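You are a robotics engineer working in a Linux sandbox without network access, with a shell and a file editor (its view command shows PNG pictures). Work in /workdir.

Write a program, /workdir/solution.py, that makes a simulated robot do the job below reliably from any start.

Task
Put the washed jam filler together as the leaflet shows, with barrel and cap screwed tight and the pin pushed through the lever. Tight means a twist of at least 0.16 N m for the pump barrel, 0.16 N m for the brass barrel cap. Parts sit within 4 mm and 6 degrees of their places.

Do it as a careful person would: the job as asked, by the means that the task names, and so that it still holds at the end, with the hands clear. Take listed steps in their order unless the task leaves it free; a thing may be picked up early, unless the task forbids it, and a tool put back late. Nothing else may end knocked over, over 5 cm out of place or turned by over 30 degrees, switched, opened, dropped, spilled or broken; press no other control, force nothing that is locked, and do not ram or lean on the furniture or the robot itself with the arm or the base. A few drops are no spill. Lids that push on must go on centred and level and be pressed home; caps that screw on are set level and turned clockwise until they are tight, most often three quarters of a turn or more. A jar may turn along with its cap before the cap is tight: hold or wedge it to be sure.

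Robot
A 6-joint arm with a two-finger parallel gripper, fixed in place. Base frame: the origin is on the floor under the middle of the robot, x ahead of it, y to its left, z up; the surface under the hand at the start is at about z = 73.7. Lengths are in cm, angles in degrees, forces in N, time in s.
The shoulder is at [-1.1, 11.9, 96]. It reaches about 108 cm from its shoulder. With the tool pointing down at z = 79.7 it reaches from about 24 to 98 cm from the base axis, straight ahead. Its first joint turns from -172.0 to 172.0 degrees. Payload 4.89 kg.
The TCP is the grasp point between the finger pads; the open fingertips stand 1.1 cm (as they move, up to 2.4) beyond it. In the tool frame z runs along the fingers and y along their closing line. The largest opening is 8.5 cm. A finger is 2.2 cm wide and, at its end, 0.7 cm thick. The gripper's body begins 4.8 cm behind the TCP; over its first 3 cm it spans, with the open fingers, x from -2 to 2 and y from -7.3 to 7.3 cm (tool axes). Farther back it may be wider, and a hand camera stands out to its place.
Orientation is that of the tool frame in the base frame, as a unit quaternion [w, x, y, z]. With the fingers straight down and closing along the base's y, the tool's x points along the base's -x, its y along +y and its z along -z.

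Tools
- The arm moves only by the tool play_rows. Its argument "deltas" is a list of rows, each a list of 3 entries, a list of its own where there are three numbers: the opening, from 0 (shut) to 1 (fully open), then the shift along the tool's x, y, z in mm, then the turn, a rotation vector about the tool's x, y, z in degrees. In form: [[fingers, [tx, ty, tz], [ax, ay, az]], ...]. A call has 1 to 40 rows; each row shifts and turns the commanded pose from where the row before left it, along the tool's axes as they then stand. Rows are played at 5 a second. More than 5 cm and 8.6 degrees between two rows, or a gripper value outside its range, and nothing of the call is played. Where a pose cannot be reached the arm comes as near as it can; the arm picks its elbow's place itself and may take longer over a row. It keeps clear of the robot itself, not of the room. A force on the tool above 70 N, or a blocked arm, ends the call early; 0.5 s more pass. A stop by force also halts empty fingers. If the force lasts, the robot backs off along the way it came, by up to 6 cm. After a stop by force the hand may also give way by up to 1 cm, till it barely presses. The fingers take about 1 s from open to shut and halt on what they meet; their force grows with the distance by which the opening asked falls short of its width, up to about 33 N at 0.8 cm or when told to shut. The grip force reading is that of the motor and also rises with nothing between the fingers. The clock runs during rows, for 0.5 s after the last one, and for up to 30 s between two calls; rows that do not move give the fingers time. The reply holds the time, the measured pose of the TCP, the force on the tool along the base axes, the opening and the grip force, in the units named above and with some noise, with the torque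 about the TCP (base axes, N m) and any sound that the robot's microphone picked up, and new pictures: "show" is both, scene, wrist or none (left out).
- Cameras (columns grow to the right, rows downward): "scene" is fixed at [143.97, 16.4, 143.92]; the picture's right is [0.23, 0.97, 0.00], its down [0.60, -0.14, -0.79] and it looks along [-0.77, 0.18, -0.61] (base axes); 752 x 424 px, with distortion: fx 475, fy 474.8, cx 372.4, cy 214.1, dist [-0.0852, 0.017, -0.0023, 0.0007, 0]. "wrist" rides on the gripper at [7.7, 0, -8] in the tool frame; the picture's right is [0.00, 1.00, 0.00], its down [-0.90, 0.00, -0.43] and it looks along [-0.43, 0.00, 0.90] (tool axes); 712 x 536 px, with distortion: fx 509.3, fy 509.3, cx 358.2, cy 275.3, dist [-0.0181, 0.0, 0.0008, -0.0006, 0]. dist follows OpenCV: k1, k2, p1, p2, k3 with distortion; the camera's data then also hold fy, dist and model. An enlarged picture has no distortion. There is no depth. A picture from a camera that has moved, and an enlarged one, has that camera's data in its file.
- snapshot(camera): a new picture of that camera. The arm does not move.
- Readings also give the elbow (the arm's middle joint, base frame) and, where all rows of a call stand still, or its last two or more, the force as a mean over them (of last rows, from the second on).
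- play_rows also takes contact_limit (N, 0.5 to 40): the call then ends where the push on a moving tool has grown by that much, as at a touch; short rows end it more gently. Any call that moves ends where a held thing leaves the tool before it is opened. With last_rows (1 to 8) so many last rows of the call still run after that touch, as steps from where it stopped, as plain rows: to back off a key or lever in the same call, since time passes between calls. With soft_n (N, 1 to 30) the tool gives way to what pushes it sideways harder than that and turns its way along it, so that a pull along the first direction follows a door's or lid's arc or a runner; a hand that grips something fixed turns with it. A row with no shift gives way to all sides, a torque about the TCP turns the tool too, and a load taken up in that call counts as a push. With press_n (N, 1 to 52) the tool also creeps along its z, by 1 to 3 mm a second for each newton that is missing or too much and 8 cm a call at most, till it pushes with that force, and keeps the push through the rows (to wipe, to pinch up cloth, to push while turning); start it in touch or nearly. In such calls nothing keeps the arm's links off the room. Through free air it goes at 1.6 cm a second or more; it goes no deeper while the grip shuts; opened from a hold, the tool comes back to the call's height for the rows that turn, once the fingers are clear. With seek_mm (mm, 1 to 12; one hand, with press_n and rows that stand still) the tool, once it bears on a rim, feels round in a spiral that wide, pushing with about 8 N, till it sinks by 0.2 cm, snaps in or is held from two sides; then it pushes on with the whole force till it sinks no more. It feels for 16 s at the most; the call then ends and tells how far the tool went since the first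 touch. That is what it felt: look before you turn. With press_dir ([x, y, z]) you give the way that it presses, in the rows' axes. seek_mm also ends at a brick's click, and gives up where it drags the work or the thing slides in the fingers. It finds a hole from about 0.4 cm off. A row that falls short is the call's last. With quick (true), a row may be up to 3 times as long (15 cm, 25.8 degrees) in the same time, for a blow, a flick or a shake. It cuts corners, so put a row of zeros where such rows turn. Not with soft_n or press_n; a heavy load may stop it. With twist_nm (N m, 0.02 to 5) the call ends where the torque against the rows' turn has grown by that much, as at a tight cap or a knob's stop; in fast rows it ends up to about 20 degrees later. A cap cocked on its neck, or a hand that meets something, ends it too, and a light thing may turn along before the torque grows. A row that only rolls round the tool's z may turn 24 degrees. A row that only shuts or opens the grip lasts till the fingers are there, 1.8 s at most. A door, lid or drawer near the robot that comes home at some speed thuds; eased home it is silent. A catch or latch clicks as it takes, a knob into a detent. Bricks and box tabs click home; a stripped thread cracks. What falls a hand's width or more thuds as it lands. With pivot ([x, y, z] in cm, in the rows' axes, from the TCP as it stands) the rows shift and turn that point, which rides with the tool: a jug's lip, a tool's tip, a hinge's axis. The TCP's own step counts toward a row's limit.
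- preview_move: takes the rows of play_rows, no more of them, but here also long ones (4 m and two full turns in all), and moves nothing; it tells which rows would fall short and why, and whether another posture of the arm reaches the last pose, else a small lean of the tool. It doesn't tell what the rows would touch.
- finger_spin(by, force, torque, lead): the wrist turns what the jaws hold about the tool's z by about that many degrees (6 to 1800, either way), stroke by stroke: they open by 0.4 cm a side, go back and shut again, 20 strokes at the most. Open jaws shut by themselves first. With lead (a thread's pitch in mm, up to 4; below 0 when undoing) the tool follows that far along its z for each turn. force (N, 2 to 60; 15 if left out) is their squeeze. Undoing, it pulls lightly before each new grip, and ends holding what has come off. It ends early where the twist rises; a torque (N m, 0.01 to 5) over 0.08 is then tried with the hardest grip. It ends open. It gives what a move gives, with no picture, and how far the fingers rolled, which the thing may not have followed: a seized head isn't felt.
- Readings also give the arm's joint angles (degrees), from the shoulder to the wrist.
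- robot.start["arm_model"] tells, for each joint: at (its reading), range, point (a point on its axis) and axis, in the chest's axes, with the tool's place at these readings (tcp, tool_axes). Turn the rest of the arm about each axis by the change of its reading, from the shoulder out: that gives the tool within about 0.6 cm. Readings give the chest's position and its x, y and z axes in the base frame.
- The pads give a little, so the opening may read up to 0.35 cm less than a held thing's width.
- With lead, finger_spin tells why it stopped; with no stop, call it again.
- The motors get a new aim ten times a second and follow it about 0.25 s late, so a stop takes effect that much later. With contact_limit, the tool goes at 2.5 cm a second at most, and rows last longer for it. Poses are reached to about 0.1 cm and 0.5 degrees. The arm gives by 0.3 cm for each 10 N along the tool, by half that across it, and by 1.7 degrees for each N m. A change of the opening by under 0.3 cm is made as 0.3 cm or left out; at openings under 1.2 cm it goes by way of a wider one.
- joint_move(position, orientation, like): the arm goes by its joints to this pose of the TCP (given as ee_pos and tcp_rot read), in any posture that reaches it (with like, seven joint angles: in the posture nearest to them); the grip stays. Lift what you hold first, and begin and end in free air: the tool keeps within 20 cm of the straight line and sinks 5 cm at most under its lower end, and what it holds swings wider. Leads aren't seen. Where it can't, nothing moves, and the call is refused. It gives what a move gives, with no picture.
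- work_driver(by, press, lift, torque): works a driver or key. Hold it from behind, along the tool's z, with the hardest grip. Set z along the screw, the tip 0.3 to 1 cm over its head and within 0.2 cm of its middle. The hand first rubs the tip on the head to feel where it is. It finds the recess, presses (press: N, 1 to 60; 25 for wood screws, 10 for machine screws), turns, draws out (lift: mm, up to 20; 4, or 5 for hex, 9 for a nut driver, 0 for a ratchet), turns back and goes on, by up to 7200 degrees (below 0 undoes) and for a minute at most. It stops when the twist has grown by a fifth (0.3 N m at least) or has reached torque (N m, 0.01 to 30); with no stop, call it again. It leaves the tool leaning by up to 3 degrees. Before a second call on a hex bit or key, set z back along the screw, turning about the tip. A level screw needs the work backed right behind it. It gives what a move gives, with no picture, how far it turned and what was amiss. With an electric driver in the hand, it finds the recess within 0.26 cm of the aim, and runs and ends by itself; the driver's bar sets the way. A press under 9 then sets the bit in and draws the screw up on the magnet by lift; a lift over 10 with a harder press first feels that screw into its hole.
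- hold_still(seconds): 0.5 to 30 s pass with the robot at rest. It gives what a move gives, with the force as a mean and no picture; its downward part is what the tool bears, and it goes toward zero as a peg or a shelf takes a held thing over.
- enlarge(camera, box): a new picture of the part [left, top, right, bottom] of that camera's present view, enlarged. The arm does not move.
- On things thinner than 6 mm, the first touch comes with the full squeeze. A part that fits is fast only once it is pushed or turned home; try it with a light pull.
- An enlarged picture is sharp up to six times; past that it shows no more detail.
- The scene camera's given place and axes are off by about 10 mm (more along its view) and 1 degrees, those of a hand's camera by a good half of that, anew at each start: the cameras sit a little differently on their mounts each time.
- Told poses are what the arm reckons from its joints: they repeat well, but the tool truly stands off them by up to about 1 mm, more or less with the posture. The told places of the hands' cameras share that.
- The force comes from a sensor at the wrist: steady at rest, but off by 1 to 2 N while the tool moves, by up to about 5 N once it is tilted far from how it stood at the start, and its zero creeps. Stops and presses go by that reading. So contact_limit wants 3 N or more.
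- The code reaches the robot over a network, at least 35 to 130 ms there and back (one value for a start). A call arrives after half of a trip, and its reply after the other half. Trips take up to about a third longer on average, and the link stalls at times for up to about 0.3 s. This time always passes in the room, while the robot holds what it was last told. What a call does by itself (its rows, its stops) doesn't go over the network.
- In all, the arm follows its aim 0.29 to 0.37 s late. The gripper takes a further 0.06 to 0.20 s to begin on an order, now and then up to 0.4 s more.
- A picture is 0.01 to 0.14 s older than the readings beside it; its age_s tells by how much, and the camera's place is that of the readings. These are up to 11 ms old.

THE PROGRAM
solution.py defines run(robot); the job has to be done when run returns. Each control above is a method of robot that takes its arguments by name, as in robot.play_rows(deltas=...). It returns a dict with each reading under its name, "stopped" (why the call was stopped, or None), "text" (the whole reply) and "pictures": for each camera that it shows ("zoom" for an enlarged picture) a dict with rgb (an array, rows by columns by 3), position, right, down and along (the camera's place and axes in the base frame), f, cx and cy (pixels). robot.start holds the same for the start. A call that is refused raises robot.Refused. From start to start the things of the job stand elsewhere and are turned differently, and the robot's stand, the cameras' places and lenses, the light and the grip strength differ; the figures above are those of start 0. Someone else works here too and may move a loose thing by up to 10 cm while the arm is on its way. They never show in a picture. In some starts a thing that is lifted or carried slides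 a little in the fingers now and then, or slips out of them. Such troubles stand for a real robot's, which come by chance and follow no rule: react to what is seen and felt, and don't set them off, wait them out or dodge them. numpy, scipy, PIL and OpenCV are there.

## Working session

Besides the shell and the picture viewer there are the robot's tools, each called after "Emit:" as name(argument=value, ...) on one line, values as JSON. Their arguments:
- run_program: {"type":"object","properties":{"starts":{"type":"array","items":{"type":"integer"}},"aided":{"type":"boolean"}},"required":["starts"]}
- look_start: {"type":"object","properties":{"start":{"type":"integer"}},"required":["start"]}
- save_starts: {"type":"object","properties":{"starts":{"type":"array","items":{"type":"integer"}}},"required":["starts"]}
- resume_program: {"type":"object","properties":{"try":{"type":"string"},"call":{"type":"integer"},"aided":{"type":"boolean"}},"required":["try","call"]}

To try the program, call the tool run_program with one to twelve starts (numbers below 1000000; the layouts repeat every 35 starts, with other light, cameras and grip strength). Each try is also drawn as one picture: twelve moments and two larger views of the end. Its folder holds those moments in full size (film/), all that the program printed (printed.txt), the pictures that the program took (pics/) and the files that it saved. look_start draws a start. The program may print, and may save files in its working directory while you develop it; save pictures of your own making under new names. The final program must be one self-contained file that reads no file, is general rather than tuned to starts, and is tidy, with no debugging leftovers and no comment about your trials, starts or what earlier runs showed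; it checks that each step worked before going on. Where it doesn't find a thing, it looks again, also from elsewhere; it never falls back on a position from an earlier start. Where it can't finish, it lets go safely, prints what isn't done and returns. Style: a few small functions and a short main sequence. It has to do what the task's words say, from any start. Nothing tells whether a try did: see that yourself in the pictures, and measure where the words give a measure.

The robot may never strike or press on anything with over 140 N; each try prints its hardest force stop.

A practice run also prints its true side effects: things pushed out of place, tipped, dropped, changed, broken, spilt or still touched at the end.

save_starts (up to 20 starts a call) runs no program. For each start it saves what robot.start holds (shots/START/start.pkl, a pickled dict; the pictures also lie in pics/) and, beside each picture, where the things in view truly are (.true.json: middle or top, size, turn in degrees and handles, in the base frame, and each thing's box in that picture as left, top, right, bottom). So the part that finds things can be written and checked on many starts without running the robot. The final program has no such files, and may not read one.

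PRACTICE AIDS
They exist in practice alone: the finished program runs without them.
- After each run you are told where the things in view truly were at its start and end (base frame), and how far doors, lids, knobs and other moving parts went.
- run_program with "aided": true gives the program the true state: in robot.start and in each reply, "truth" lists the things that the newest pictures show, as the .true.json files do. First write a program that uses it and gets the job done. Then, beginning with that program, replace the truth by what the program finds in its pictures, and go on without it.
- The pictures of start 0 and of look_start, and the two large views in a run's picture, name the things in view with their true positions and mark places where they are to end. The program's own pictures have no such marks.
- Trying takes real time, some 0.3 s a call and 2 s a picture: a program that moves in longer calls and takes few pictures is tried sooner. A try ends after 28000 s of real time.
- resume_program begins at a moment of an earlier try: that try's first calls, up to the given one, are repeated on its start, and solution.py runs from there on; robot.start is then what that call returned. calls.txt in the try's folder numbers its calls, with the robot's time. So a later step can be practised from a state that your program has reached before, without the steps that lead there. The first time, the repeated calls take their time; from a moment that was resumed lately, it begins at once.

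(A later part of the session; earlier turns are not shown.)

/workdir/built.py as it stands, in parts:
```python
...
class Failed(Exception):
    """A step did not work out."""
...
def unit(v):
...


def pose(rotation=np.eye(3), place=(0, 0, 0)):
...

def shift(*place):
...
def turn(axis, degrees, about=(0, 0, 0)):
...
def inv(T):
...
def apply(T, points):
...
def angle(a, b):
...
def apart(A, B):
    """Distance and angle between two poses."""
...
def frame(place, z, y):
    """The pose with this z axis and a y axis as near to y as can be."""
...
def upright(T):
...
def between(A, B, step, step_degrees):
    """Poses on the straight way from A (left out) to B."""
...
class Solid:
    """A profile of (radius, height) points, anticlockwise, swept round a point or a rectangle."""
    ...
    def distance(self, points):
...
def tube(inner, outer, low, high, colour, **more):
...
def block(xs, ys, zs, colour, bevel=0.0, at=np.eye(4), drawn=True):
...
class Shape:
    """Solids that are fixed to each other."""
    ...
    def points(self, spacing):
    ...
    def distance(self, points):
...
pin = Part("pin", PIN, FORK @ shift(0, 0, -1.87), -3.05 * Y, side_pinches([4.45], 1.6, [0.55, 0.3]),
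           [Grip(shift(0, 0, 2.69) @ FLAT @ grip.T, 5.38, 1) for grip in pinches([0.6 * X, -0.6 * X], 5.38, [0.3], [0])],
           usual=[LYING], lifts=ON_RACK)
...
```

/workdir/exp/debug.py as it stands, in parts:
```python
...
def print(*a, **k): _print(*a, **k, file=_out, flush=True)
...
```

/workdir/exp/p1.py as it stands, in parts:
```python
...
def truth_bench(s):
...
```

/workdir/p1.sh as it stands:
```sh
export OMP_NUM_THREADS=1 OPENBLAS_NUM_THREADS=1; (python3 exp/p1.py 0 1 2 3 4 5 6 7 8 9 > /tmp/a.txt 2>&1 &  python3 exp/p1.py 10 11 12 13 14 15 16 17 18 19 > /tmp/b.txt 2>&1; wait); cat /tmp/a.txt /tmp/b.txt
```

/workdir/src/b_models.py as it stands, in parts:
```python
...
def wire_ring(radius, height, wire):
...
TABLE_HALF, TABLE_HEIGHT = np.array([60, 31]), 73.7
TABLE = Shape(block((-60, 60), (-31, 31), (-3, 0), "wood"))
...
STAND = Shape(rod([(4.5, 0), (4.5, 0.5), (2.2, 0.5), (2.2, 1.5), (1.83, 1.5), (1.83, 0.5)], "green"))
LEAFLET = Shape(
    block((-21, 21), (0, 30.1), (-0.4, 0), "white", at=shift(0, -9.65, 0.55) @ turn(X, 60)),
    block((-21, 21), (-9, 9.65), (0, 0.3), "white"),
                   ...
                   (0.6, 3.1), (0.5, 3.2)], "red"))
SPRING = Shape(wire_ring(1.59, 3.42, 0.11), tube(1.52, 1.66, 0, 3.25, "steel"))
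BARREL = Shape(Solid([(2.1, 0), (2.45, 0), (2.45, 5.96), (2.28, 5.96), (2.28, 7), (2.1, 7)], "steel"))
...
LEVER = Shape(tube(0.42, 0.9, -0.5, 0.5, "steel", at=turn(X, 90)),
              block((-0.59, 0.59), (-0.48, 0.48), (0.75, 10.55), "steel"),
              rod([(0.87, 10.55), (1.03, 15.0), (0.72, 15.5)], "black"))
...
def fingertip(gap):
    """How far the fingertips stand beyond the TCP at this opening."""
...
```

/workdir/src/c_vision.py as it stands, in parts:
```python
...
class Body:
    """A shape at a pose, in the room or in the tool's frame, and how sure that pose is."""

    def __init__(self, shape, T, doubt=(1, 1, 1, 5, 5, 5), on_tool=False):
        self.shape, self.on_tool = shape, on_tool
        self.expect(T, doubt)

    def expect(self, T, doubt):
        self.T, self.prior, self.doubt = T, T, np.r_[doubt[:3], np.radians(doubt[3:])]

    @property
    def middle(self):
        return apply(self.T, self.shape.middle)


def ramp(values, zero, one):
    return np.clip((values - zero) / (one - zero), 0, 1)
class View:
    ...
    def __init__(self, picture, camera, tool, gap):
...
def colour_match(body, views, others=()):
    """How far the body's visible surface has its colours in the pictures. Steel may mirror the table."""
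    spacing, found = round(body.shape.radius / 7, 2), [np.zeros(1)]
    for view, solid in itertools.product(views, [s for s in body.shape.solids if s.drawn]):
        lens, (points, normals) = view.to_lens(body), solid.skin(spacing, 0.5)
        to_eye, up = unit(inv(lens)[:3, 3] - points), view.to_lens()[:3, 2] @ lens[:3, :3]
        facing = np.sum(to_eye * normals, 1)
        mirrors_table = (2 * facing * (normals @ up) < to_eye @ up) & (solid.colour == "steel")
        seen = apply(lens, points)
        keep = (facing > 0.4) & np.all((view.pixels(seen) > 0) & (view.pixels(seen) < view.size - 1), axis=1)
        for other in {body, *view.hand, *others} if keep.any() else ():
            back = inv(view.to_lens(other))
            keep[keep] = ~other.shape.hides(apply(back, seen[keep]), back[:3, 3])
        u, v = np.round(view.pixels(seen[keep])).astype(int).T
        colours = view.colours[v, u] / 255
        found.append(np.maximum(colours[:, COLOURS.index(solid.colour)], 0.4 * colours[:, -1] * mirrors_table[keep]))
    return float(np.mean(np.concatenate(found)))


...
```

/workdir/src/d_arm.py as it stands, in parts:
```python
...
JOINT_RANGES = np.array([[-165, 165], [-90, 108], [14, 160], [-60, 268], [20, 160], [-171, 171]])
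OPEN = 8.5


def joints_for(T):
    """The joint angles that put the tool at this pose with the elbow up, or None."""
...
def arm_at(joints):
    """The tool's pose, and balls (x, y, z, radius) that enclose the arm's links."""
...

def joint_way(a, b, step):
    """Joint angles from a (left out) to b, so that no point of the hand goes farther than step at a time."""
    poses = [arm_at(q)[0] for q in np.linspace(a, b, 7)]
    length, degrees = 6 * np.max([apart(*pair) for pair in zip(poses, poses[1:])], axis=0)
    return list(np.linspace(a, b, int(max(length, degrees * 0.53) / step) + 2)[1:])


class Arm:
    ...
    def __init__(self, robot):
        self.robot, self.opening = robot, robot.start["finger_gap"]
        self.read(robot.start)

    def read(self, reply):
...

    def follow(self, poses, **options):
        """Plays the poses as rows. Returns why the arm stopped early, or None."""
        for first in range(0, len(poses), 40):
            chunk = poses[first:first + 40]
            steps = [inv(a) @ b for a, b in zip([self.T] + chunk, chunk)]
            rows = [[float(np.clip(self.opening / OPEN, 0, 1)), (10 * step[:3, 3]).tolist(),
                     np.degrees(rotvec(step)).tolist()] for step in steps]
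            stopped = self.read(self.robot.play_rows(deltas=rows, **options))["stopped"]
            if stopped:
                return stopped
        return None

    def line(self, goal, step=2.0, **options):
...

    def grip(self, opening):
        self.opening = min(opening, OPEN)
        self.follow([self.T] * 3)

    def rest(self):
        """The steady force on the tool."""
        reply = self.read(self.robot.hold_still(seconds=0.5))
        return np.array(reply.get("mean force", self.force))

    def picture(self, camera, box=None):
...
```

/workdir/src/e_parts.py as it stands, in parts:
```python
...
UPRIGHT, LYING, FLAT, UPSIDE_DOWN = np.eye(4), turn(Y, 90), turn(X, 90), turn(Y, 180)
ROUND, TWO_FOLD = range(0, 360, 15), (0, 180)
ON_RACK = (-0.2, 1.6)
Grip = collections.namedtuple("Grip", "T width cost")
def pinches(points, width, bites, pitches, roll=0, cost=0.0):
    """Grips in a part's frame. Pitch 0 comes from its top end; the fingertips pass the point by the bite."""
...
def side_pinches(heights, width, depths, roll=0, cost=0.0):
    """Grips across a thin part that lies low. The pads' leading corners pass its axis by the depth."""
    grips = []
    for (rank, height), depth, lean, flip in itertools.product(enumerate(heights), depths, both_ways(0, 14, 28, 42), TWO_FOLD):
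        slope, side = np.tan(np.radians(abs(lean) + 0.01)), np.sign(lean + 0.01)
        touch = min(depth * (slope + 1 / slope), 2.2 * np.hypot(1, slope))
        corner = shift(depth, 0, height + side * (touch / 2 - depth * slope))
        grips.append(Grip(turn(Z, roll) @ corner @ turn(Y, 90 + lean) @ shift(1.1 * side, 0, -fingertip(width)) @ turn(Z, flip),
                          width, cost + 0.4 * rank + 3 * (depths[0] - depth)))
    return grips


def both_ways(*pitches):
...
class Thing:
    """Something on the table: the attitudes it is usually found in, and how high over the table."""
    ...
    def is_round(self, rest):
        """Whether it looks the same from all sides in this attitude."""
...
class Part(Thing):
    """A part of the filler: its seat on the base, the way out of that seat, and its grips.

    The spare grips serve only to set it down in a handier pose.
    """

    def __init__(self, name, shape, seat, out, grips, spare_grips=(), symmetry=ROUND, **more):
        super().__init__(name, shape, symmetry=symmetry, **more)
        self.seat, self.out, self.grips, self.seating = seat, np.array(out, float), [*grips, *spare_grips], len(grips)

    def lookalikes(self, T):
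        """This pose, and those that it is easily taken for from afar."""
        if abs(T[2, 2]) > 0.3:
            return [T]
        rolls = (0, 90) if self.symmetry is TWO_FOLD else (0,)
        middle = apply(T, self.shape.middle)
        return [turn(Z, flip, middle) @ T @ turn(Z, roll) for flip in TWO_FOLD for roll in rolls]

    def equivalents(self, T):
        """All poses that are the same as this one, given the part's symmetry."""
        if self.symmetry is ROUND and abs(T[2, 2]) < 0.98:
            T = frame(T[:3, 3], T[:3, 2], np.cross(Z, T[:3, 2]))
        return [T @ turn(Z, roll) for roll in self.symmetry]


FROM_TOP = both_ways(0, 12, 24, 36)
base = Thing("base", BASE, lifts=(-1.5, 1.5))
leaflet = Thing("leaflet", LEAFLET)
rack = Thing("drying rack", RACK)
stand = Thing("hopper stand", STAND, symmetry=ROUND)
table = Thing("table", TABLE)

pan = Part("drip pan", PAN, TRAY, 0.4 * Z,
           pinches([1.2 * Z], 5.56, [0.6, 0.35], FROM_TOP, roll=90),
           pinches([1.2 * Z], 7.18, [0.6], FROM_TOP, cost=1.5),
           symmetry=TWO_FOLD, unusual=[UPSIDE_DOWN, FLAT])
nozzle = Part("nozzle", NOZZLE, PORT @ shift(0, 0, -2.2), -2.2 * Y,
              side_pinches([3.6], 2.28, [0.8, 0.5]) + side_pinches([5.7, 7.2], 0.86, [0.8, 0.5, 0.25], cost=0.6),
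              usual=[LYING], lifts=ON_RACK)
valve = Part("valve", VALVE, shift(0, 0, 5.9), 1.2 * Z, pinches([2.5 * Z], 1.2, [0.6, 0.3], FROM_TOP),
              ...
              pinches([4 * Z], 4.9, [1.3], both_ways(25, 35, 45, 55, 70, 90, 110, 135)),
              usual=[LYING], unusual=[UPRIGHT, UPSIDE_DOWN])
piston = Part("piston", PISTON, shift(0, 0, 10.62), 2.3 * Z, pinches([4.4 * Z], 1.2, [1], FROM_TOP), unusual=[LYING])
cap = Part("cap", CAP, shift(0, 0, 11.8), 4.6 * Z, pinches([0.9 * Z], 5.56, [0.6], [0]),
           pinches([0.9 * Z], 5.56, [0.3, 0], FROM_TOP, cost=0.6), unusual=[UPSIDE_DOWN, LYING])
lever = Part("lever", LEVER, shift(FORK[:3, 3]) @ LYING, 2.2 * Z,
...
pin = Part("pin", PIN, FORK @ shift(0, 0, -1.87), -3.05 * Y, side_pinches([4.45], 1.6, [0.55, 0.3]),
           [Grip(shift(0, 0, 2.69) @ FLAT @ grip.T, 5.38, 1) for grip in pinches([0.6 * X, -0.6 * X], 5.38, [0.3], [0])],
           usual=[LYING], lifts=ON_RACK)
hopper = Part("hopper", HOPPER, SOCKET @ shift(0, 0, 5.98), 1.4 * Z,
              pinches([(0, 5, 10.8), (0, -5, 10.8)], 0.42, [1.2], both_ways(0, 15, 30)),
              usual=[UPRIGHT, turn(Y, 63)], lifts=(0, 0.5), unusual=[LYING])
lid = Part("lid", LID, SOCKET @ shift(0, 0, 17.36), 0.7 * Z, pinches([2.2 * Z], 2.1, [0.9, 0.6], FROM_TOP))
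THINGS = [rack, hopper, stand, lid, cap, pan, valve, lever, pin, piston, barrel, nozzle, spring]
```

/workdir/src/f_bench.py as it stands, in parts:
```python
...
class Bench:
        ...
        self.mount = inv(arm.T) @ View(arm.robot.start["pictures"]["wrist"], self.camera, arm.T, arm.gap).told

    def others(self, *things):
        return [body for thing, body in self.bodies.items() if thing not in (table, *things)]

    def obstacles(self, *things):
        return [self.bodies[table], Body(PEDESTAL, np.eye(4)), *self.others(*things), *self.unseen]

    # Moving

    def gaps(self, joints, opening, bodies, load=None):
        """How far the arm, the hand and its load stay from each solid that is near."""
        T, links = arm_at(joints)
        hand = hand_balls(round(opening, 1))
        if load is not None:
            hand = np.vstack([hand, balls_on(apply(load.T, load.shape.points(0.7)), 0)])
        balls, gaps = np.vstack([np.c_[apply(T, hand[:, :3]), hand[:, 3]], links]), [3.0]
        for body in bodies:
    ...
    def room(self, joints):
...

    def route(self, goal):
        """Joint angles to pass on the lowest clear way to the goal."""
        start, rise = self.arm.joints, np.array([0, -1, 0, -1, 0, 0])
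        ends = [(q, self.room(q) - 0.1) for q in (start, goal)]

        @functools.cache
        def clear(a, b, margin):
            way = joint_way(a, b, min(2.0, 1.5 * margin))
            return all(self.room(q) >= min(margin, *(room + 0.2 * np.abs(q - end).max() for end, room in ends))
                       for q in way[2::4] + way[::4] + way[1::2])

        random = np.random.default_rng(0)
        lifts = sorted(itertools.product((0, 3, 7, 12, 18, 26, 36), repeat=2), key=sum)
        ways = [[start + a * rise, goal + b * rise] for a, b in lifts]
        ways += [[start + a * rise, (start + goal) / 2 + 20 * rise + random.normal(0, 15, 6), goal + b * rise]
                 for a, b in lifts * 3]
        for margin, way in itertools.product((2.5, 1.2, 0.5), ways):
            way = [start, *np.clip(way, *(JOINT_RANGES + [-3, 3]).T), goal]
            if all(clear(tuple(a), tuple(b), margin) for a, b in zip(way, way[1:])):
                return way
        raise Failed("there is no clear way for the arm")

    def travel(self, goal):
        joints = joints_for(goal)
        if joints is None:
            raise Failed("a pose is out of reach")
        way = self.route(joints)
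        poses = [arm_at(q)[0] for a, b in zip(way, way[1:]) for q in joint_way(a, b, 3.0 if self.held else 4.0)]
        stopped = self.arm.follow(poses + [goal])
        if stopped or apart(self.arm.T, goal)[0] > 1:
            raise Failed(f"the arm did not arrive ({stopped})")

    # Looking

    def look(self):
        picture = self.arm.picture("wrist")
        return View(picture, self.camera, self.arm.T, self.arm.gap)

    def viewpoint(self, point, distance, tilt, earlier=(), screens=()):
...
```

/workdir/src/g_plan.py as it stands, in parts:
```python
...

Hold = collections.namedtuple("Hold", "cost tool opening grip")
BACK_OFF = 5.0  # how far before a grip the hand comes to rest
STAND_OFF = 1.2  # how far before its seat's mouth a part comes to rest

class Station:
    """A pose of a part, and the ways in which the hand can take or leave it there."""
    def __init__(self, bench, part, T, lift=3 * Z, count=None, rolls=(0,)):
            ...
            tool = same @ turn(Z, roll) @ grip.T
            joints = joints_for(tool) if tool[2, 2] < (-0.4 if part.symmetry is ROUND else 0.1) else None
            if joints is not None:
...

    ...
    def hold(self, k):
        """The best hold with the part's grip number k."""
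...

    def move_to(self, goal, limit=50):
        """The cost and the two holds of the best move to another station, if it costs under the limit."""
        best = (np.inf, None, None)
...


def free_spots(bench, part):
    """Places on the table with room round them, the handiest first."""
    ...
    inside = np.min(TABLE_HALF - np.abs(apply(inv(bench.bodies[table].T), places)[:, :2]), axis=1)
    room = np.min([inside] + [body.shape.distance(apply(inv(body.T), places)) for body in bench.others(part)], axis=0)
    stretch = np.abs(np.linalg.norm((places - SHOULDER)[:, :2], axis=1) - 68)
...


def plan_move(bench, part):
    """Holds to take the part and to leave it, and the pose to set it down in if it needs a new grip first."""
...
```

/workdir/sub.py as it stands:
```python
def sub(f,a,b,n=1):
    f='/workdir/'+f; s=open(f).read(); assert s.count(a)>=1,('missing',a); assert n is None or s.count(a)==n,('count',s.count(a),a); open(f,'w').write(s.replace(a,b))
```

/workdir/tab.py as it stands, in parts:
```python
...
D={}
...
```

View /workdir/v/a.png

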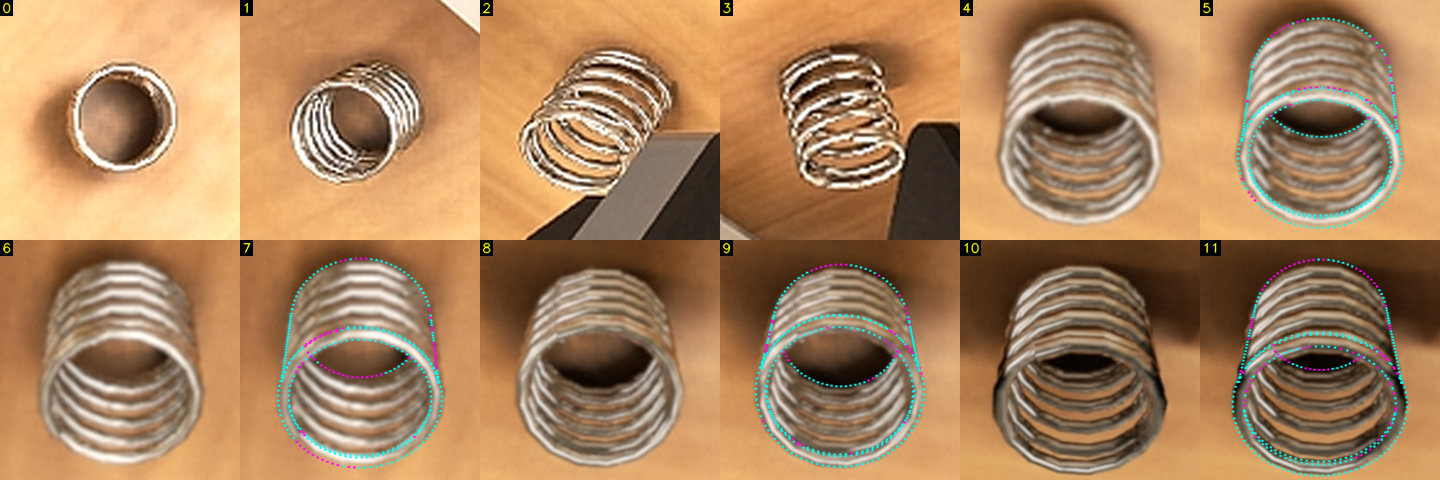

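```bash
cd /workdir && cp -r src /tmp/src_016 && python3 - <<'E'
from tab import D
print({k:v['size'] for k,v in D[0].items()})
from sub import sub
sub('src/c_vision.py','[np.zeros(1)]\n','[np.full(1, 0.4)]\n')
sub('src/b_models.py','SPRING = Shape(wire_ring(1.59, 3.42, 0.11), tube(1.52, 1.66, 0, 3.25, "steel"))','SPRING = Shape(wire_ring(1.59, 3.5, 0.11), tube(1.52, 1.66, 0, 3.33, "steel"))')
# ---- arm
sub('src/d_arm.py','''        self.robot, self.opening = robot, robot.start["finger_gap"]
''','''        self.robot, self.opening, self.preload = robot, robot.start["finger_gap"], np.zeros(3)
''')
sub('src/d_arm.py','''            steps = [inv(a) @ b for a, b in zip([self.T] + chunk, chunk)]
''','''            steps = [inv(a) @ b for a, b in zip([self.aim] + chunk, chunk)]
''')
sub('src/d_arm.py','''            stopped = self.read(self.robot.play_rows(deltas=rows, **options))["stopped"]
''','''            stopped = self.read(self.robot.play_rows(deltas=rows, **options))["stopped"]
            self.preload = np.zeros(3)
''')
sub('src/d_arm.py','''    def follow(self, poses''','''    @property
    def aim(self):
        """The commanded pose: after a press it lies deeper than the tool."""
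        return shift(self.preload) @ self.T

    def follow(self, poses''')
sub('src/d_arm.py','''    def grip(self, opening):''','''    def feel(self, goal, step=0.5, limit=5):
        """Goes slowly and straight to the goal. Returns whether a touch ended the move."""
        return bool(self.line(goal, step, contact_limit=limit))

    def press(self, way, force, **options):
        self.follow([self.aim] * 8, press_n=force, press_dir=(way @ self.T[:3, :3]).tolist(), **options)
        self.preload = GIVE * force * way

    def grip(self, opening):''')
sub('src/d_arm.py','OPEN = 8.5\n','OPEN = 8.5\nGIVE = 0.04  # cm for each newton of a press\n')
sub('src/d_arm.py','''        """The steady force on the tool."""
        reply = self.read(self.robot.hold_still(seconds=0.5))
        return np.array(reply.get("mean force", self.force))
''','''        self.read(self.robot.hold_still(seconds=0.5))
''')
# ---- parts
sub('src/e_parts.py','both_ways(0, 14, 28, 42), TWO_FOLD','both_ways(0, 14, 28, 42, 54), TWO_FOLD')
sub('src/e_parts.py','''    def __init__(self, name, shape, seat, out, grips, spare_grips=(), symmetry=ROUND, **more):
        super().__init__(name, shape, symmetry=symmetry, **more)
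''','''    def __init__(self, name, shape, seat, out, grips, spare_grips=(), symmetry=ROUND, push=0, thread=0, **more):
        super().__init__(name, shape, symmetry=symmetry, **more)
        self.push, self.thread = push, thread
''')
sub('src/e_parts.py','''    The spare grips serve only to set it down in a handier pose.
''','''    The spare grips serve only to set it down in a handier pose. It is pressed home with the push, and its
    thread takes it down the last stretch of that length.
''')
sub('src/e_parts.py','leaflet = Thing("leaflet", LEAFLET)\n','')
sub('src/e_parts.py','''table = Thing("table", TABLE)
''','''table = Thing("table", TABLE)
leaflet = Part("leaflet", LEAFLET, None, Z,
               [grip._replace(T=BOARD @ shift(x, 30.1, -0.2) @ turn(X, -90) @ grip.T) for x in both_ways(0, 4, 8)
                for roll in TWO_FOLD for grip in pinches([-Z], 0.35, [1], both_ways(0, 15, 30, 45), roll, abs(x) / 3)],
               symmetry=(0,))
''')
sub('src/b_models.py','''LEAFLET = Shape(
    block((-21, 21), (0, 30.1), (-0.4, 0), "white", at=shift(0, -9.65, 0.55) @ turn(X, 60)),''','''BOARD = shift(0, -9.65, 0.55) @ turn(X, 60)
LEAFLET = Shape(
    block((-21, 21), (0, 30.1), (-0.4, 0), "white", at=BOARD),''')
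sub('src/e_parts.py','''cost=0.6),
              usual=[LYING], lifts=ON_RACK)''','''cost=0.6),
              push=7, usual=[LYING], lifts=ON_RACK)''')
sub('src/e_parts.py','''              usual=[LYING], unusual=[UPRIGHT, UPSIDE_DOWN])''','''              thread=0.66, usual=[LYING], unusual=[UPRIGHT, UPSIDE_DOWN])''')
sub('src/e_parts.py','''cost=0.6), unusual=[UPSIDE_DOWN, LYING])''','''cost=0.6), thread=0.75, unusual=[UPSIDE_DOWN, LYING])''')
sub('src/e_parts.py','''[0.3], [0])],
           usual=''','''[0.3], [0])],
           push=8, usual=''')
sub('src/e_parts.py','''              usual=[UPRIGHT, turn(Y, 63)]''','''              push=5, usual=[UPRIGHT, turn(Y, 63)]''')
sub('src/e_parts.py','''[0.9, 0.6], FROM_TOP))
''','''[0.9, 0.6], FROM_TOP), push=15)

ORDER = [pan, nozzle, valve, spring, barrel, piston, cap, lever, pin, hopper, lid]
''')
sub('src/e_parts.py','shift(0, 0, 10.62)','shift(0, 0, 10.75)')
# ---- bench
s=open('src/f_bench.py').read()
a=s.index('    def route(self'); b=s.index('    # Looking')
s=s[:a]+'''    def route(self, goal):
        """Joint angles to pass on the lowest clear way to the goal."""
        start, random = self.arm.joints, np.random.default_rng(0)
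        ends = [(q, self.room(q) - 0.15) for q in (start, goal)]

        @functools.cache
        def clear(a, b, margin):
            way = joint_way(a, b, np.clip(1.5 * margin, 0.7, 2))
            return all(self.room(q) >= min(margin, *(room + 0.15 * np.abs(q - end).max() for end, room in ends))
                       for q in way[2::4] + way[::4] + way[1::2])

        up, down = ladder(start), ladder(goal)
        rungs = sorted(itertools.product(range(len(up)), repeat=2), key=sum)
        ways = [up[:a + 1] + down[b::-1] for a, b in rungs]
        ways += [up[:a + 1] + [within_ranges((up[a] + down[b]) / 2 + 8 * RISE + random.normal(0, 12, 6))] + down[b::-1]
                 for a, b in rungs * 2]
        for margin, way in itertools.product((2.5, 1.2, 0.3), ways):
            if all(clear(tuple(a), tuple(b), margin) for a, b in zip(way, way[1:])):
                return way
        raise Failed("there is no clear way for the arm")

    def travel(self, goal):
        joints = joints_for(goal)
        if joints is None:
            raise Failed("a pose is out of reach")
        way = self.route(joints)
        poses = [arm_at(q)[0] for a, b in zip(way, way[1:]) for q in joint_way(a, b, 3.0 if self.held else 4.0)]
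        stopped = self.arm.follow(poses + [goal])
        if stopped or apart(self.arm.T, goal)[0] > 1:
            raise Failed(f"the arm did not arrive ({stopped})")

'''+s[b:]
s=s.replace('''    # Moving
''','''    def seat(self, part):
        """Where a part comes to rest on the base before it is screwed down."""
        return self.bodies[base].T @ shift(part.thread * Z) @ part.seat

    def join(self, part):
        """Counts a mounted part to the base from now on."""
        home = self.bodies[base]
        home.shape = Shape(*home.shape.solids, *[Solid(s.profile, s.colour, s.half, part.seat @ s.at, drawn=False)
                                                 for s in part.shape.solids])
        self.bodies.pop(part, None)

    # Moving
''')
open('src/f_bench.py','w').write(s)
sub('src/d_arm.py','''def joint_way(''','''def within_ranges(joints):
    return np.clip(joints, *(JOINT_RANGES + [-3, 3]).T)


def ladder(joints):
    """This posture and ever higher ones: straight up as far as the arm reaches, then by the shoulder."""
    T, rungs = arm_at(joints)[0], [joints]
    for height in (3, 7, 12, 18, 25, 33, 42):
        higher = joints_for(shift(height * Z) @ T)
        rungs.append(within_ranges(rungs[-1] + 5 * RISE) if higher is None else higher)
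    return rungs


def joint_way(''')
sub('src/d_arm.py','OPEN = 8.5\n','RISE = np.array([0, -1, 0, -1, 0, 0])  # raises the arm and keeps the tool\'s attitude\nOPEN = 8.5\n')
# ---- plan
s=open('src/g_plan.py').read()
a=s.index('def plan_move(')
s=s[:a]+'''def lies_flat(part, T):
    """Whether this is the lever with its eye's hole upright. The fingers can't take it by its cheeks then."""
    return part is lever and abs(T[2, 1]) > 0.7


def rolling_stroke(bench, T):
    """Where the shut fingertips press on the flat lever's handle, and which way they roll it onto its edge."""
    handle, along = apply(T, 13.2 * Z), unit(T[:3, 2] * [1, 1, 0])
    for side, flip in itertools.product((1, -1), repeat=2):
        way = side * np.cross(Z, along)
        tool = frame(handle - 0.7 * way + (0.97 + fingertip(0)) * Z, -Z, flip * along)
        postures = [joints_for(shift(move) @ tool) for move in (3 * Z, 0 * Z, 3 * way, 3 * way + 3 * Z)]
        swept = np.vstack([apply(T, LEVER.points(1.0)) + step * way for step in (0, 1.5, 3)])
        if all(q is not None and min(bench.gaps(q, 0, bench.obstacles(lever))) > 1 for q in postures) \\
                and bench.distance(swept, lever).min() > 1:
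            return tool, way
    return None


def plan_move(bench, part):
    """Holds to take the part and to leave it, and the pose to set it down in if it needs a new grip first."""
    out = bench.bodies[base].T[:3, :3] @ (part.out + STAND_OFF * unit(part.out))
    start = Station(bench, part, bench.bodies[part].T, rolls=both_ways(0, 8, 16) if part is lever else [0])
    seat = Station(bench, part, bench.seat(part), out, part.seating)
    if not (start.usable() and seat.usable()):
        return None
    best = Move(*start.move_to(seat), None)
    for spot in free_spots(bench, part):
        if best.cost < 8 or best.stopover is not None:
            break
        stops = [Station(bench, part, shift(spot) @ turn(Z, yaw) @ rest) for rest in part.rests
                 for yaw in ([0] if part.is_round(rest) else range(0, 360, 45))]
        onward = {stop: 4 + (stop.move_to(seat)[0] if not lies_flat(part, stop.T) else 9 if rolling_stroke(bench, stop.T) else np.inf)
                  for stop in stops}
        for _ in range(3):
            for stop in sorted(stops, key=onward.get):
                cost, taking, leaving = start.move_to(stop, min(best.cost, 50) - onward[stop])
                if taking:
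                    best = Move(cost + onward[stop], taking, leaving, stop.T)
            if best.taking:
                break
            onward = {stop: min(onward[stop], *(4 + stop.move_to(via, 50 - onward[via])[0] + onward[via] for via in stops))
                      for stop in stops}
    return best if best.taking else None


def leaflet_aside(bench, part):
    """The nearest pose of the leaflet in which it leaves the arm room to take the part, or None."""
    body = bench.bodies.pop(leaflet)
    move = plan_move(bench, part)
    bench.bodies[leaflet] = body
    for x, y in sorted(itertools.product(range(-24, 25, 2), (0, -3, -6)), key=np.linalg.norm) if move else ():
        T = body.T @ shift(x, y, 0)
        path = np.vstack([apply(P, LEAFLET.points(2.0)) for P in between(body.T, T, 3, 5)])
        if np.all(np.abs((inv(bench.bodies[table].T) @ T)[:2, 3]) < TABLE_HALF - 5) and bench.distance(path, leaflet).min() > 1 \\
                and min(bench.gaps(joints_for(move.taking.tool), move.taking.opening, [Body(LEAFLET, T)])) > 2.5:
            return T
    return None
'''
s=s.replace('''Hold = collections.namedtuple("Hold", "cost tool opening grip")
''','''Hold = collections.namedtuple("Hold", "cost tool opening grip")
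Move = collections.namedtuple("Move", "cost taking leaving stopover")
''')
s=s.replace('''    def move_to(self''','''    def usable(self):
        return any(self.hold(k).cost < np.inf for k in sorted(self.least, key=self.least.get))

    def move_to(self''')
s=s.replace("room = np.min([inside] + [body.shape.distance(apply(inv(body.T), places)) for body in bench.others(part)], axis=0)","room = np.minimum(inside, bench.distance(places, part))")
s=s.replace("if tool[2, 2] < (-0.4 if part.symmetry is ROUND else 0.1) else None","if tool[2, 2] < -0.4 else None")
open('src/g_plan.py','w').write(s)
sub('src/f_bench.py','''    def seat(self''','''    def distance(self, points, thing):
        """How far each point is from the nearest other thing on the table."""
        return np.min([body.shape.distance(apply(inv(body.T), points)) for body in self.others(thing)], axis=0)

    def seat(self''')
# ---- offline test
s=open('exp/p1.py').read()
a=s.index('        try:')
s=s[:a]+'''        m=plan_move(B,part); note=''
        if lies_flat(part,B.bodies[part].T): note='flat%s '%bool(rolling_stroke(B,B.bodies[part].T))
        if not m and leaflet in B.bodies:
            T=leaflet_aside(B,part)
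            if T is not None:
                c=Station(B,leaflet,B.bodies[leaflet].T,.5*Z).move_to(Station(B,leaflet,T,.5*Z))[0]
                note+=f'LEAF{(inv(B.bodies[leaflet].T)@T)[:2,3].round()} c{c:.1f}'; B.bodies[leaflet].T=T; m=plan_move(B,part)
        if not m: print(part.name,f'{time.time()-t:.0f}s FAILED',note,end=' | ')
        elif part is not barrel and (m.cost>4 or note) or time.time()-t>6: print(part.name,f'{time.time()-t:.0f}s', *[f'c{h.cost:.1f} t{angle(h.tool[:3,2],-Z):.0f}' for h in m[1:3]], 'STOP' if m.stopover is not None else '',note,end=' | ',flush=True)
        B.join(part)
'''
open('exp/p1.py','w').write(s)
E
sh p1.sh
```

```text
{'jam filler base': [16.0, 27.7, 18.3], 'black drip pan': [5.6, 7.2, 1.8], 'filling nozzle': [2.3, 9.6, 2.3], 'red valve': [2.4, 2.4, 3.2], 'pump spring': [3.7, 3.7, 3.6], 'white piston': [3.9, 3.9, 5.7], 'pump lever': [16.4, 2.1, 2.1], 'pivot pin': [1.6, 5.4, 1.6], 'jam hopper': [10.4, 10.4, 12.0], 'orange hopper lid': [10.8, 10.8, 3.3], 'pump barrel': [4.9, 4.9, 7.0], 'brass barrel cap': [5.6, 5.6, 1.7], 'jam filler leaflet': [42.0, 19.3, 26.5]}

 0: 
 1: cap 1s c2.1 t24 c1.8 t24 STOP  | 
 2: 
 3: nozzle 2s c3.6 t15 c0.8 t0   | pin 3s c4.7 t45 c0.9 t0 STOP  | 
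 4: 
 5: lever 2s c4.0 t16 c0.9 t0   | pin 6s c2.5 t30 c0.8 t0 STOP LEAF[10. -6.] c7.8 | 
 6: 
 7: nozzle 2s c2.4 t20 c1.7 t14   | 
 8: pin 5s c2.5 t42 c2.4 t42 STOP LEAF[12. -6.] cinf | 
 9: 
 10: 
 11: pin 3s c2.6 t30 c0.8 t0 STOP  | 
 12: lever 1s c1.7 t28 c1.5 t28 STOP flatFalse  | pin 1s FAILED  | 
 13: 
 14: nozzle 4s c1.8 t14 c2.7 t14   | lever 2s c3.8 t21 c1.3 t14  LEAF[ 2. -3.] c5.7 | pin 3s c3.1 t44 c3.0 t42  LEAF[ 4. -3.] c5.9 | 
 15: 
 16: nozzle 3s c3.9 t20 c1.5 t14   | pin 2s FAILED  | 
 17: pin 2s c3.6 t28 c1.9 t28   | 
 18: lever 1s c0.7 t0 c0.2 t0 STOP flatTrue  | 
 19: pin 4s c3.2 t15 c0.8 t0 STOP  | 
```

```bash
cd /workdir && cat > /tmp/c.py <<'E'
__name__='x'
exec(open('/workdir/exp/p1.py').read())
def why(B,part,st,n=4):
    res=[]
    for k,o in st.options.items():
        for e,tool in o:
            q=joints_for(tool); g=part.grips[k]; r={}
            for nm,P in (('at',tool),('lift',shift(st.lift)@tool),('back',tool@shift(0,0,-5))):
                qq=joints_for(P); r[nm]=-9 if qq is None else round(float(min(B.gaps(qq,g.width+.7*(nm!='lift'),B.obstacles(part)+[Body(part.shape,st.T)]*(nm=='at')))),2)
            r['shut']=round(float(min(B.gaps(q,g.width,B.obstacles(part)))),2)
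            res.append((min(r.values()),r,round(angle(tool[:3,2],-Z)),k,round(e,1),q.round()))
    res.sort(key=lambda r:-r[0]); print(part.name,len(res))
    for r in res[:n]: print('    ',*r[1:])
B=truth_bench(8); T=B.bodies[leaflet].T
for P in (T,T@shift(12,-6,0)):
    st=Station(B,leaflet,P,.5*Z); why(B,leaflet,st); print([k for k in st.least if st.hold(k).cost<99])
B=truth_bench(12); why(B,pin,Station(B,pin,B.bodies[pin].T))
st=Station(B,pin,B.bodies[pin].T); st.options={k:v for k,v in st.options.items() if k>=pin.seating}; why(B,pin,st)
B=truth_bench(16)
for p in ORDER[:8]: B.join(p)
why(B,pin,Station(B,pin,B.seat(pin),B.bodies[base].T[:3,:3]@(pin.out*1.4),pin.seating))
print(B.bodies[base].T[:3,3],B.bodies[base].T[:3,0],B.bodies[hopper].middle)
E
python3 /tmp/c.py
```

```text
leaflet 42
     {'at': 0.3, 'lift': 3.0, 'back': 3.0, 'shut': 3.0} 41 11 1.7 [ 25. -47. 141.  76.  52.  13.]
     {'at': 0.3, 'lift': 3.0, 'back': 3.0, 'shut': 3.0} 52 12 2.1 [ 23. -33. 138.  66.  51.  -1.]
     {'at': 0.3, 'lift': 2.13, 'back': 3.0, 'shut': 2.13} 52 26 2.8 [ 28. -38. 140.  67.  48.   5.]
     {'at': 0.3, 'lift': 3.0, 'back': 3.0, 'shut': 3.0} 41 39 2.3 [ 19. -42. 139.  75.  54.   7.]
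[11, 12, 26, 39, 40, 64, 67, 68]
leaflet 70
     {'at': 0.3, 'lift': 0.31, 'back': -0.5, 'shut': 0.31} 52 19 3.2 [124.   3. 119. 109. 141. -34.]
     {'at': -0.72, 'lift': 0.31, 'back': -0.5, 'shut': 0.31} 52 27 3.9 [124.   3. 119. 109. 141. 146.]
     {'at': -0.34, 'lift': -0.34, 'back': -0.96, 'shut': -0.34} 52 47 3.8 [128.   7. 113. 102. 140. -28.]
     {'at': -0.72, 'lift': -0.34, 'back': -0.96, 'shut': -0.34} 52 55 4.6 [128.   7. 113. 102. 140. 152.]
[]
pin 95
     {'at': 0.2, 'lift': 3.0, 'back': 3.0, 'shut': 0.06} 15 36 2.8 [ 51.  80.  18. 113.  85. 160.]
     {'at': 0.04, 'lift': 3.0, 'back': 3.0, 'shut': 0.1} 20 22 2.2 [ 53.  81.  18. 117.  99.  73.]
     {'at': 0.04, 'lift': 3.0, 'back': 3.0, 'shut': 0.1} 20 23 2.4 [  53.   81.   18.  117.   99. -107.]
     {'at': 0.04, 'lift': 3.0, 'back': 3.0, 'shut': 0.1} 31 24 2.6 [ 57.  83.  18. 122. 114.  75.]
pin 7
     {'at': 0.2, 'lift': 3.0, 'back': 3.0, 'shut': 0.06} 15 36 2.8 [ 51.  80.  18. 113.  85. 160.]
     {'at': -1.31, 'lift': -1.31, 'back': -1.0, 'shut': -1.31} 45 36 3.2 [ 48.  72.  55. 169.  74. 163.]
     {'at': -1.42, 'lift': -0.05, 'back': 0.45, 'shut': -1.42} 30 37 2.6 [ 49.  73.  41. 142.  79. 161.]
     {'at': -1.61, 'lift': -1.61, 'back': -0.59, 'shut': -1.61} 45 37 3.2 [ 48.  72.  53. 168.  74. 163.]
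pin 208
     {'at': 0.36, 'lift': 3.0, 'back': 3.0, 'shut': 0.56} 14 22 1.9 [ 72.  41.  61.  89.  94. 163.]
     {'at': 0.36, 'lift': 3.0, 'back': 3.0, 'shut': 0.56} 61 22 4.3 [  88.   48.   66.   88.  147. -158.]
     {'at': 0.36, 'lift': 3.0, 'back': 2.48, 'shut': 0.56} 33 22 2.4 [ 63.  47.  52.  72.  71. 145.]
     {'at': 0.36, 'lift': 3.0, 'back': 3.0, 'shut': 0.56} 20 22 2.0 [ 67.  43.  57.  82.  82. 155.]
[24.53 72.89 74.7 ] [ 1.   -0.02  0.  ] [41.7 57.3 80.8]
```

```bash
cd /workdir && python3 - <<'E'
from sub import sub
sub('src/e_parts.py','''for x in both_ways(0, 4, 8)
                for roll in TWO_FOLD for grip in pinches([-Z], 0.35, [1], both_ways(0, 15, 30, 45), roll, abs(x) / 3)],''','''for x in both_ways(0, 9, 19)
                for roll in TWO_FOLD for grip in pinches([-1.2 * Z], 0.35, [0.8], both_ways(0, 20, 40, 60), roll)],''')
sub('src/e_parts.py','''           [Grip(shift(0, 0, 2.69) @ FLAT @ grip.T, 5.38, 1) for grip in pinches([0.6 * X, -0.6 * X], 5.38, [0.3], [0])],''','''           [grip._replace(T=shift(0, 0, 2.69) @ FLAT @ grip.T)
            for roll in TWO_FOLD for grip in pinches([0.6 * X, -0.6 * X], 5.38, [0.3], [0], roll, cost=1)],''')
E
cat > /tmp/c.py <<'E'
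__name__='x'
exec(open('/workdir/exp/p1.py').read())
B=truth_bench(16)
for p in ORDER[:8]: B.join(p)
a=Station(B,pin,B.bodies[pin].T); b=Station(B,pin,B.seat(pin),B.bodies[base].T[:3,:3]@(pin.out*1.4),pin.seating)
for st in (a,b): print({k:round(float(st.hold(k).cost),1) for k in st.least})
e,tool=sorted(b.options[22],key=lambda o:o[0])[0]
for P,g in ((tool,1.6),(tool,2.3),(shift(b.lift)@tool,1.6),(shift(b.lift/2)@tool,1.6),(tool@shift(0,0,-2),2.3),(tool@shift(0,0,-5),2.3)): print(min(B.gaps(joints_for(P),g,B.obstacles(pin))))
print(plan_move(B,pin))
E
python3 /tmp/c.py | cut -c1-600; python3 exp/p1.py 5 8 12 14 16
```

```text
{0: inf, 1: inf, 2: inf, 3: inf, 4: inf, 5: inf, 6: inf, 7: inf, 8: inf, 9: inf, 12: inf, 13: inf, 14: inf, 15: inf, 18: inf, 19: inf, 20: inf, 21: inf, 22: inf, 23: inf, 24: inf, 25: inf, 26: inf, 27: inf, 30: inf, 31: inf, 32: inf, 33: inf, 36: inf, 37: inf, 38: inf, 39: inf, 10: inf, 11: inf, 16: inf, 28: inf, 29: inf, 34: inf, 17: inf, 35: inf}
{0: 1.6, 1: 0.7, 2: 2.1, 3: 1.2, 4: inf, 5: inf, 6: 2.8, 7: 1.9, 8: inf, 9: inf, 10: inf, 11: inf, 16: 4.2, 17: 3.4, 18: 1.9, 19: 1.0, 20: inf, 21: inf, 22: 2.0, 23: 1.1, 24: 2.7, 25: 1.7, 26: inf, 27: inf, 28: inf, 29: inf, 34: 3.9, 35: 3.0}
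0.5597199135846197
0.6487981076570866
3.0
2.171063425797693
0.9396780050752217
3.0
None

 5: lever 2s c4.0 t16 c0.9 t0   | pin 6s c2.5 t30 c0.8 t0 STOP LEAF[10. -6.] c2.9 | 
 8: pin 4s c2.5 t42 c2.4 t42 STOP LEAF[12. -6.] c2.9 | 
 12: lever 1s c1.7 t28 c1.5 t28 STOP flatFalse  | pin 1s FAILED  | 
 14: nozzle 3s c1.8 t14 c2.7 t14   | lever 1s c3.8 t21 c1.3 t14  LEAF[ 2. -3.] c2.9 | pin 2s c3.1 t44 c3.0 t42  LEAF[ 4. -3.] c3.0 | 
 16: nozzle 3s c3.9 t20 c1.5 t14   | pin 2s FAILED  | 
```

```bash
cd /workdir && cat > exp/why.py <<'E'
__name__='x'
exec(open('/workdir/exp/p1.py').read())
def why(B,part,st,n=4,ks=None):
    res=[]; names={id(b):t.name for t,b in B.bodies.items()}
    for k,o in st.options.items():
        if ks and k not in ks: continue
        for e,tool in o:
            g=part.grips[k]; r=[]; op=max(g.width+.7,1.5)
            for nm,P,w in (('shut',tool,g.width),('at',tool,op),('lift',shift(st.lift)@tool,g.width),('lift2',shift(st.lift/2)@tool,g.width),('back',tool@shift(0,0,-5),op),('back2',tool@shift(0,0,-2),op)):
                qq=joints_for(P)
                for b in B.obstacles(part)+[Body(part.shape,st.T)]*(nm=='at'): r.append((-9 if qq is None else round(float(min(B.gaps(qq,w,[b]))),2),nm,names.get(id(b),'self/ped')))
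            res.append((min(r),round(angle(tool[:3,2],-Z)),k,round(e,1),joints_for(tool).round()))
    res.sort(key=lambda r:-r[0][0]); print(part.name,len(res))
    for r in res[:n]: print('    ',*r)
E
cat > /tmp/c.py <<'E'
exec(open('/workdir/exp/why.py').read())
for s in (12,16):
    B=truth_bench(s)
    for p in ORDER[:8]: B.join(p)
    print(B.bodies[pin].T[:3,2]); why(B,pin,Station(B,pin,B.bodies[pin].T),6); why(B,pin,Station(B,pin,B.bodies[pin].T),6,range(36,40))
E
python3 /tmp/c.py
```

```text
[ 0.95 -0.33  0.  ]
pin 102
     (0.06, 'shut', 'table') 15 36 2.8 [ 51.  80.  18. 113.  85. 160.]
     (0.06, 'shut', 'table') 15 39 1.9 [ 51.  80.  18. 113.  85. -20.]
     (0.04, 'at', 'table') 20 22 2.2 [ 53.  81.  18. 117.  99.  73.]
     (0.04, 'at', 'table') 20 23 2.4 [  53.   81.   18.  117.   99. -107.]
     (0.04, 'at', 'table') 31 24 2.6 [ 57.  83.  18. 122. 114.  75.]
     (0.04, 'at', 'table') 31 25 2.8 [  57.   83.   18.  122.  114. -105.]
pin 14
     (0.06, 'shut', 'table') 15 36 2.8 [ 51.  80.  18. 113.  85. 160.]
     (0.06, 'shut', 'table') 15 39 1.9 [ 51.  80.  18. 113.  85. -20.]
     (-1.31, 'at', 'base') 45 36 3.2 [ 48.  72.  55. 169.  74. 163.]
     (-1.31, 'at', 'base') 45 39 2.3 [ 48.  72.  55. 169.  74. -17.]
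     (-1.42, 'at', 'base') 30 37 2.6 [ 49.  73.  41. 142.  79. 161.]
     (-1.42, 'at', 'base') 30 38 1.7 [ 49.  73.  41. 142.  79. -19.]
[-0.47  0.88  0.  ]
pin 234
     (0.06, 'lift', 'base') 15 38 1.9 [  55.   58.   55.   99.   83. -154.]
     (0.06, 'shut', 'table') 15 39 1.9 [  54.   60.   52.   98.   83. -154.]
     (0.04, 'at', 'table') 20 23 1.6 [ 52.  56.  61. 109.  71. 115.]
     (0.04, 'at', 'table') 31 25 2.1 [ 48.  54.  71. 121.  59. 113.]
     (0.02, 'back', 'base') 15 18 1.1 [ 56.  61.  49.  97.  83. -63.]
     (0.02, 'back', 'base') 15 19 1.4 [ 56.  61.  49.  97.  83. 117.]
pin 28
     (0.06, 'lift', 'base') 15 38 1.9 [  55.   58.   55.   99.   83. -154.]
     (0.06, 'shut', 'table') 15 39 1.9 [  54.   60.   52.   98.   83. -154.]
     (-0.32, 'back', 'base') 0 39 1.3 [  57.   53.   68.  121.   90. -151.]
     (-0.34, 'back', 'base') 0 36 0.5 [ 57.  53.  68. 121.  90.  29.]
     (-0.38, 'lift2', 'base') 15 37 1.1 [55. 58. 55. 99. 83. 26.]
     (-0.42, 'lift2', 'base') 15 36 1.1 [54. 60. 52. 98. 83. 26.]
```

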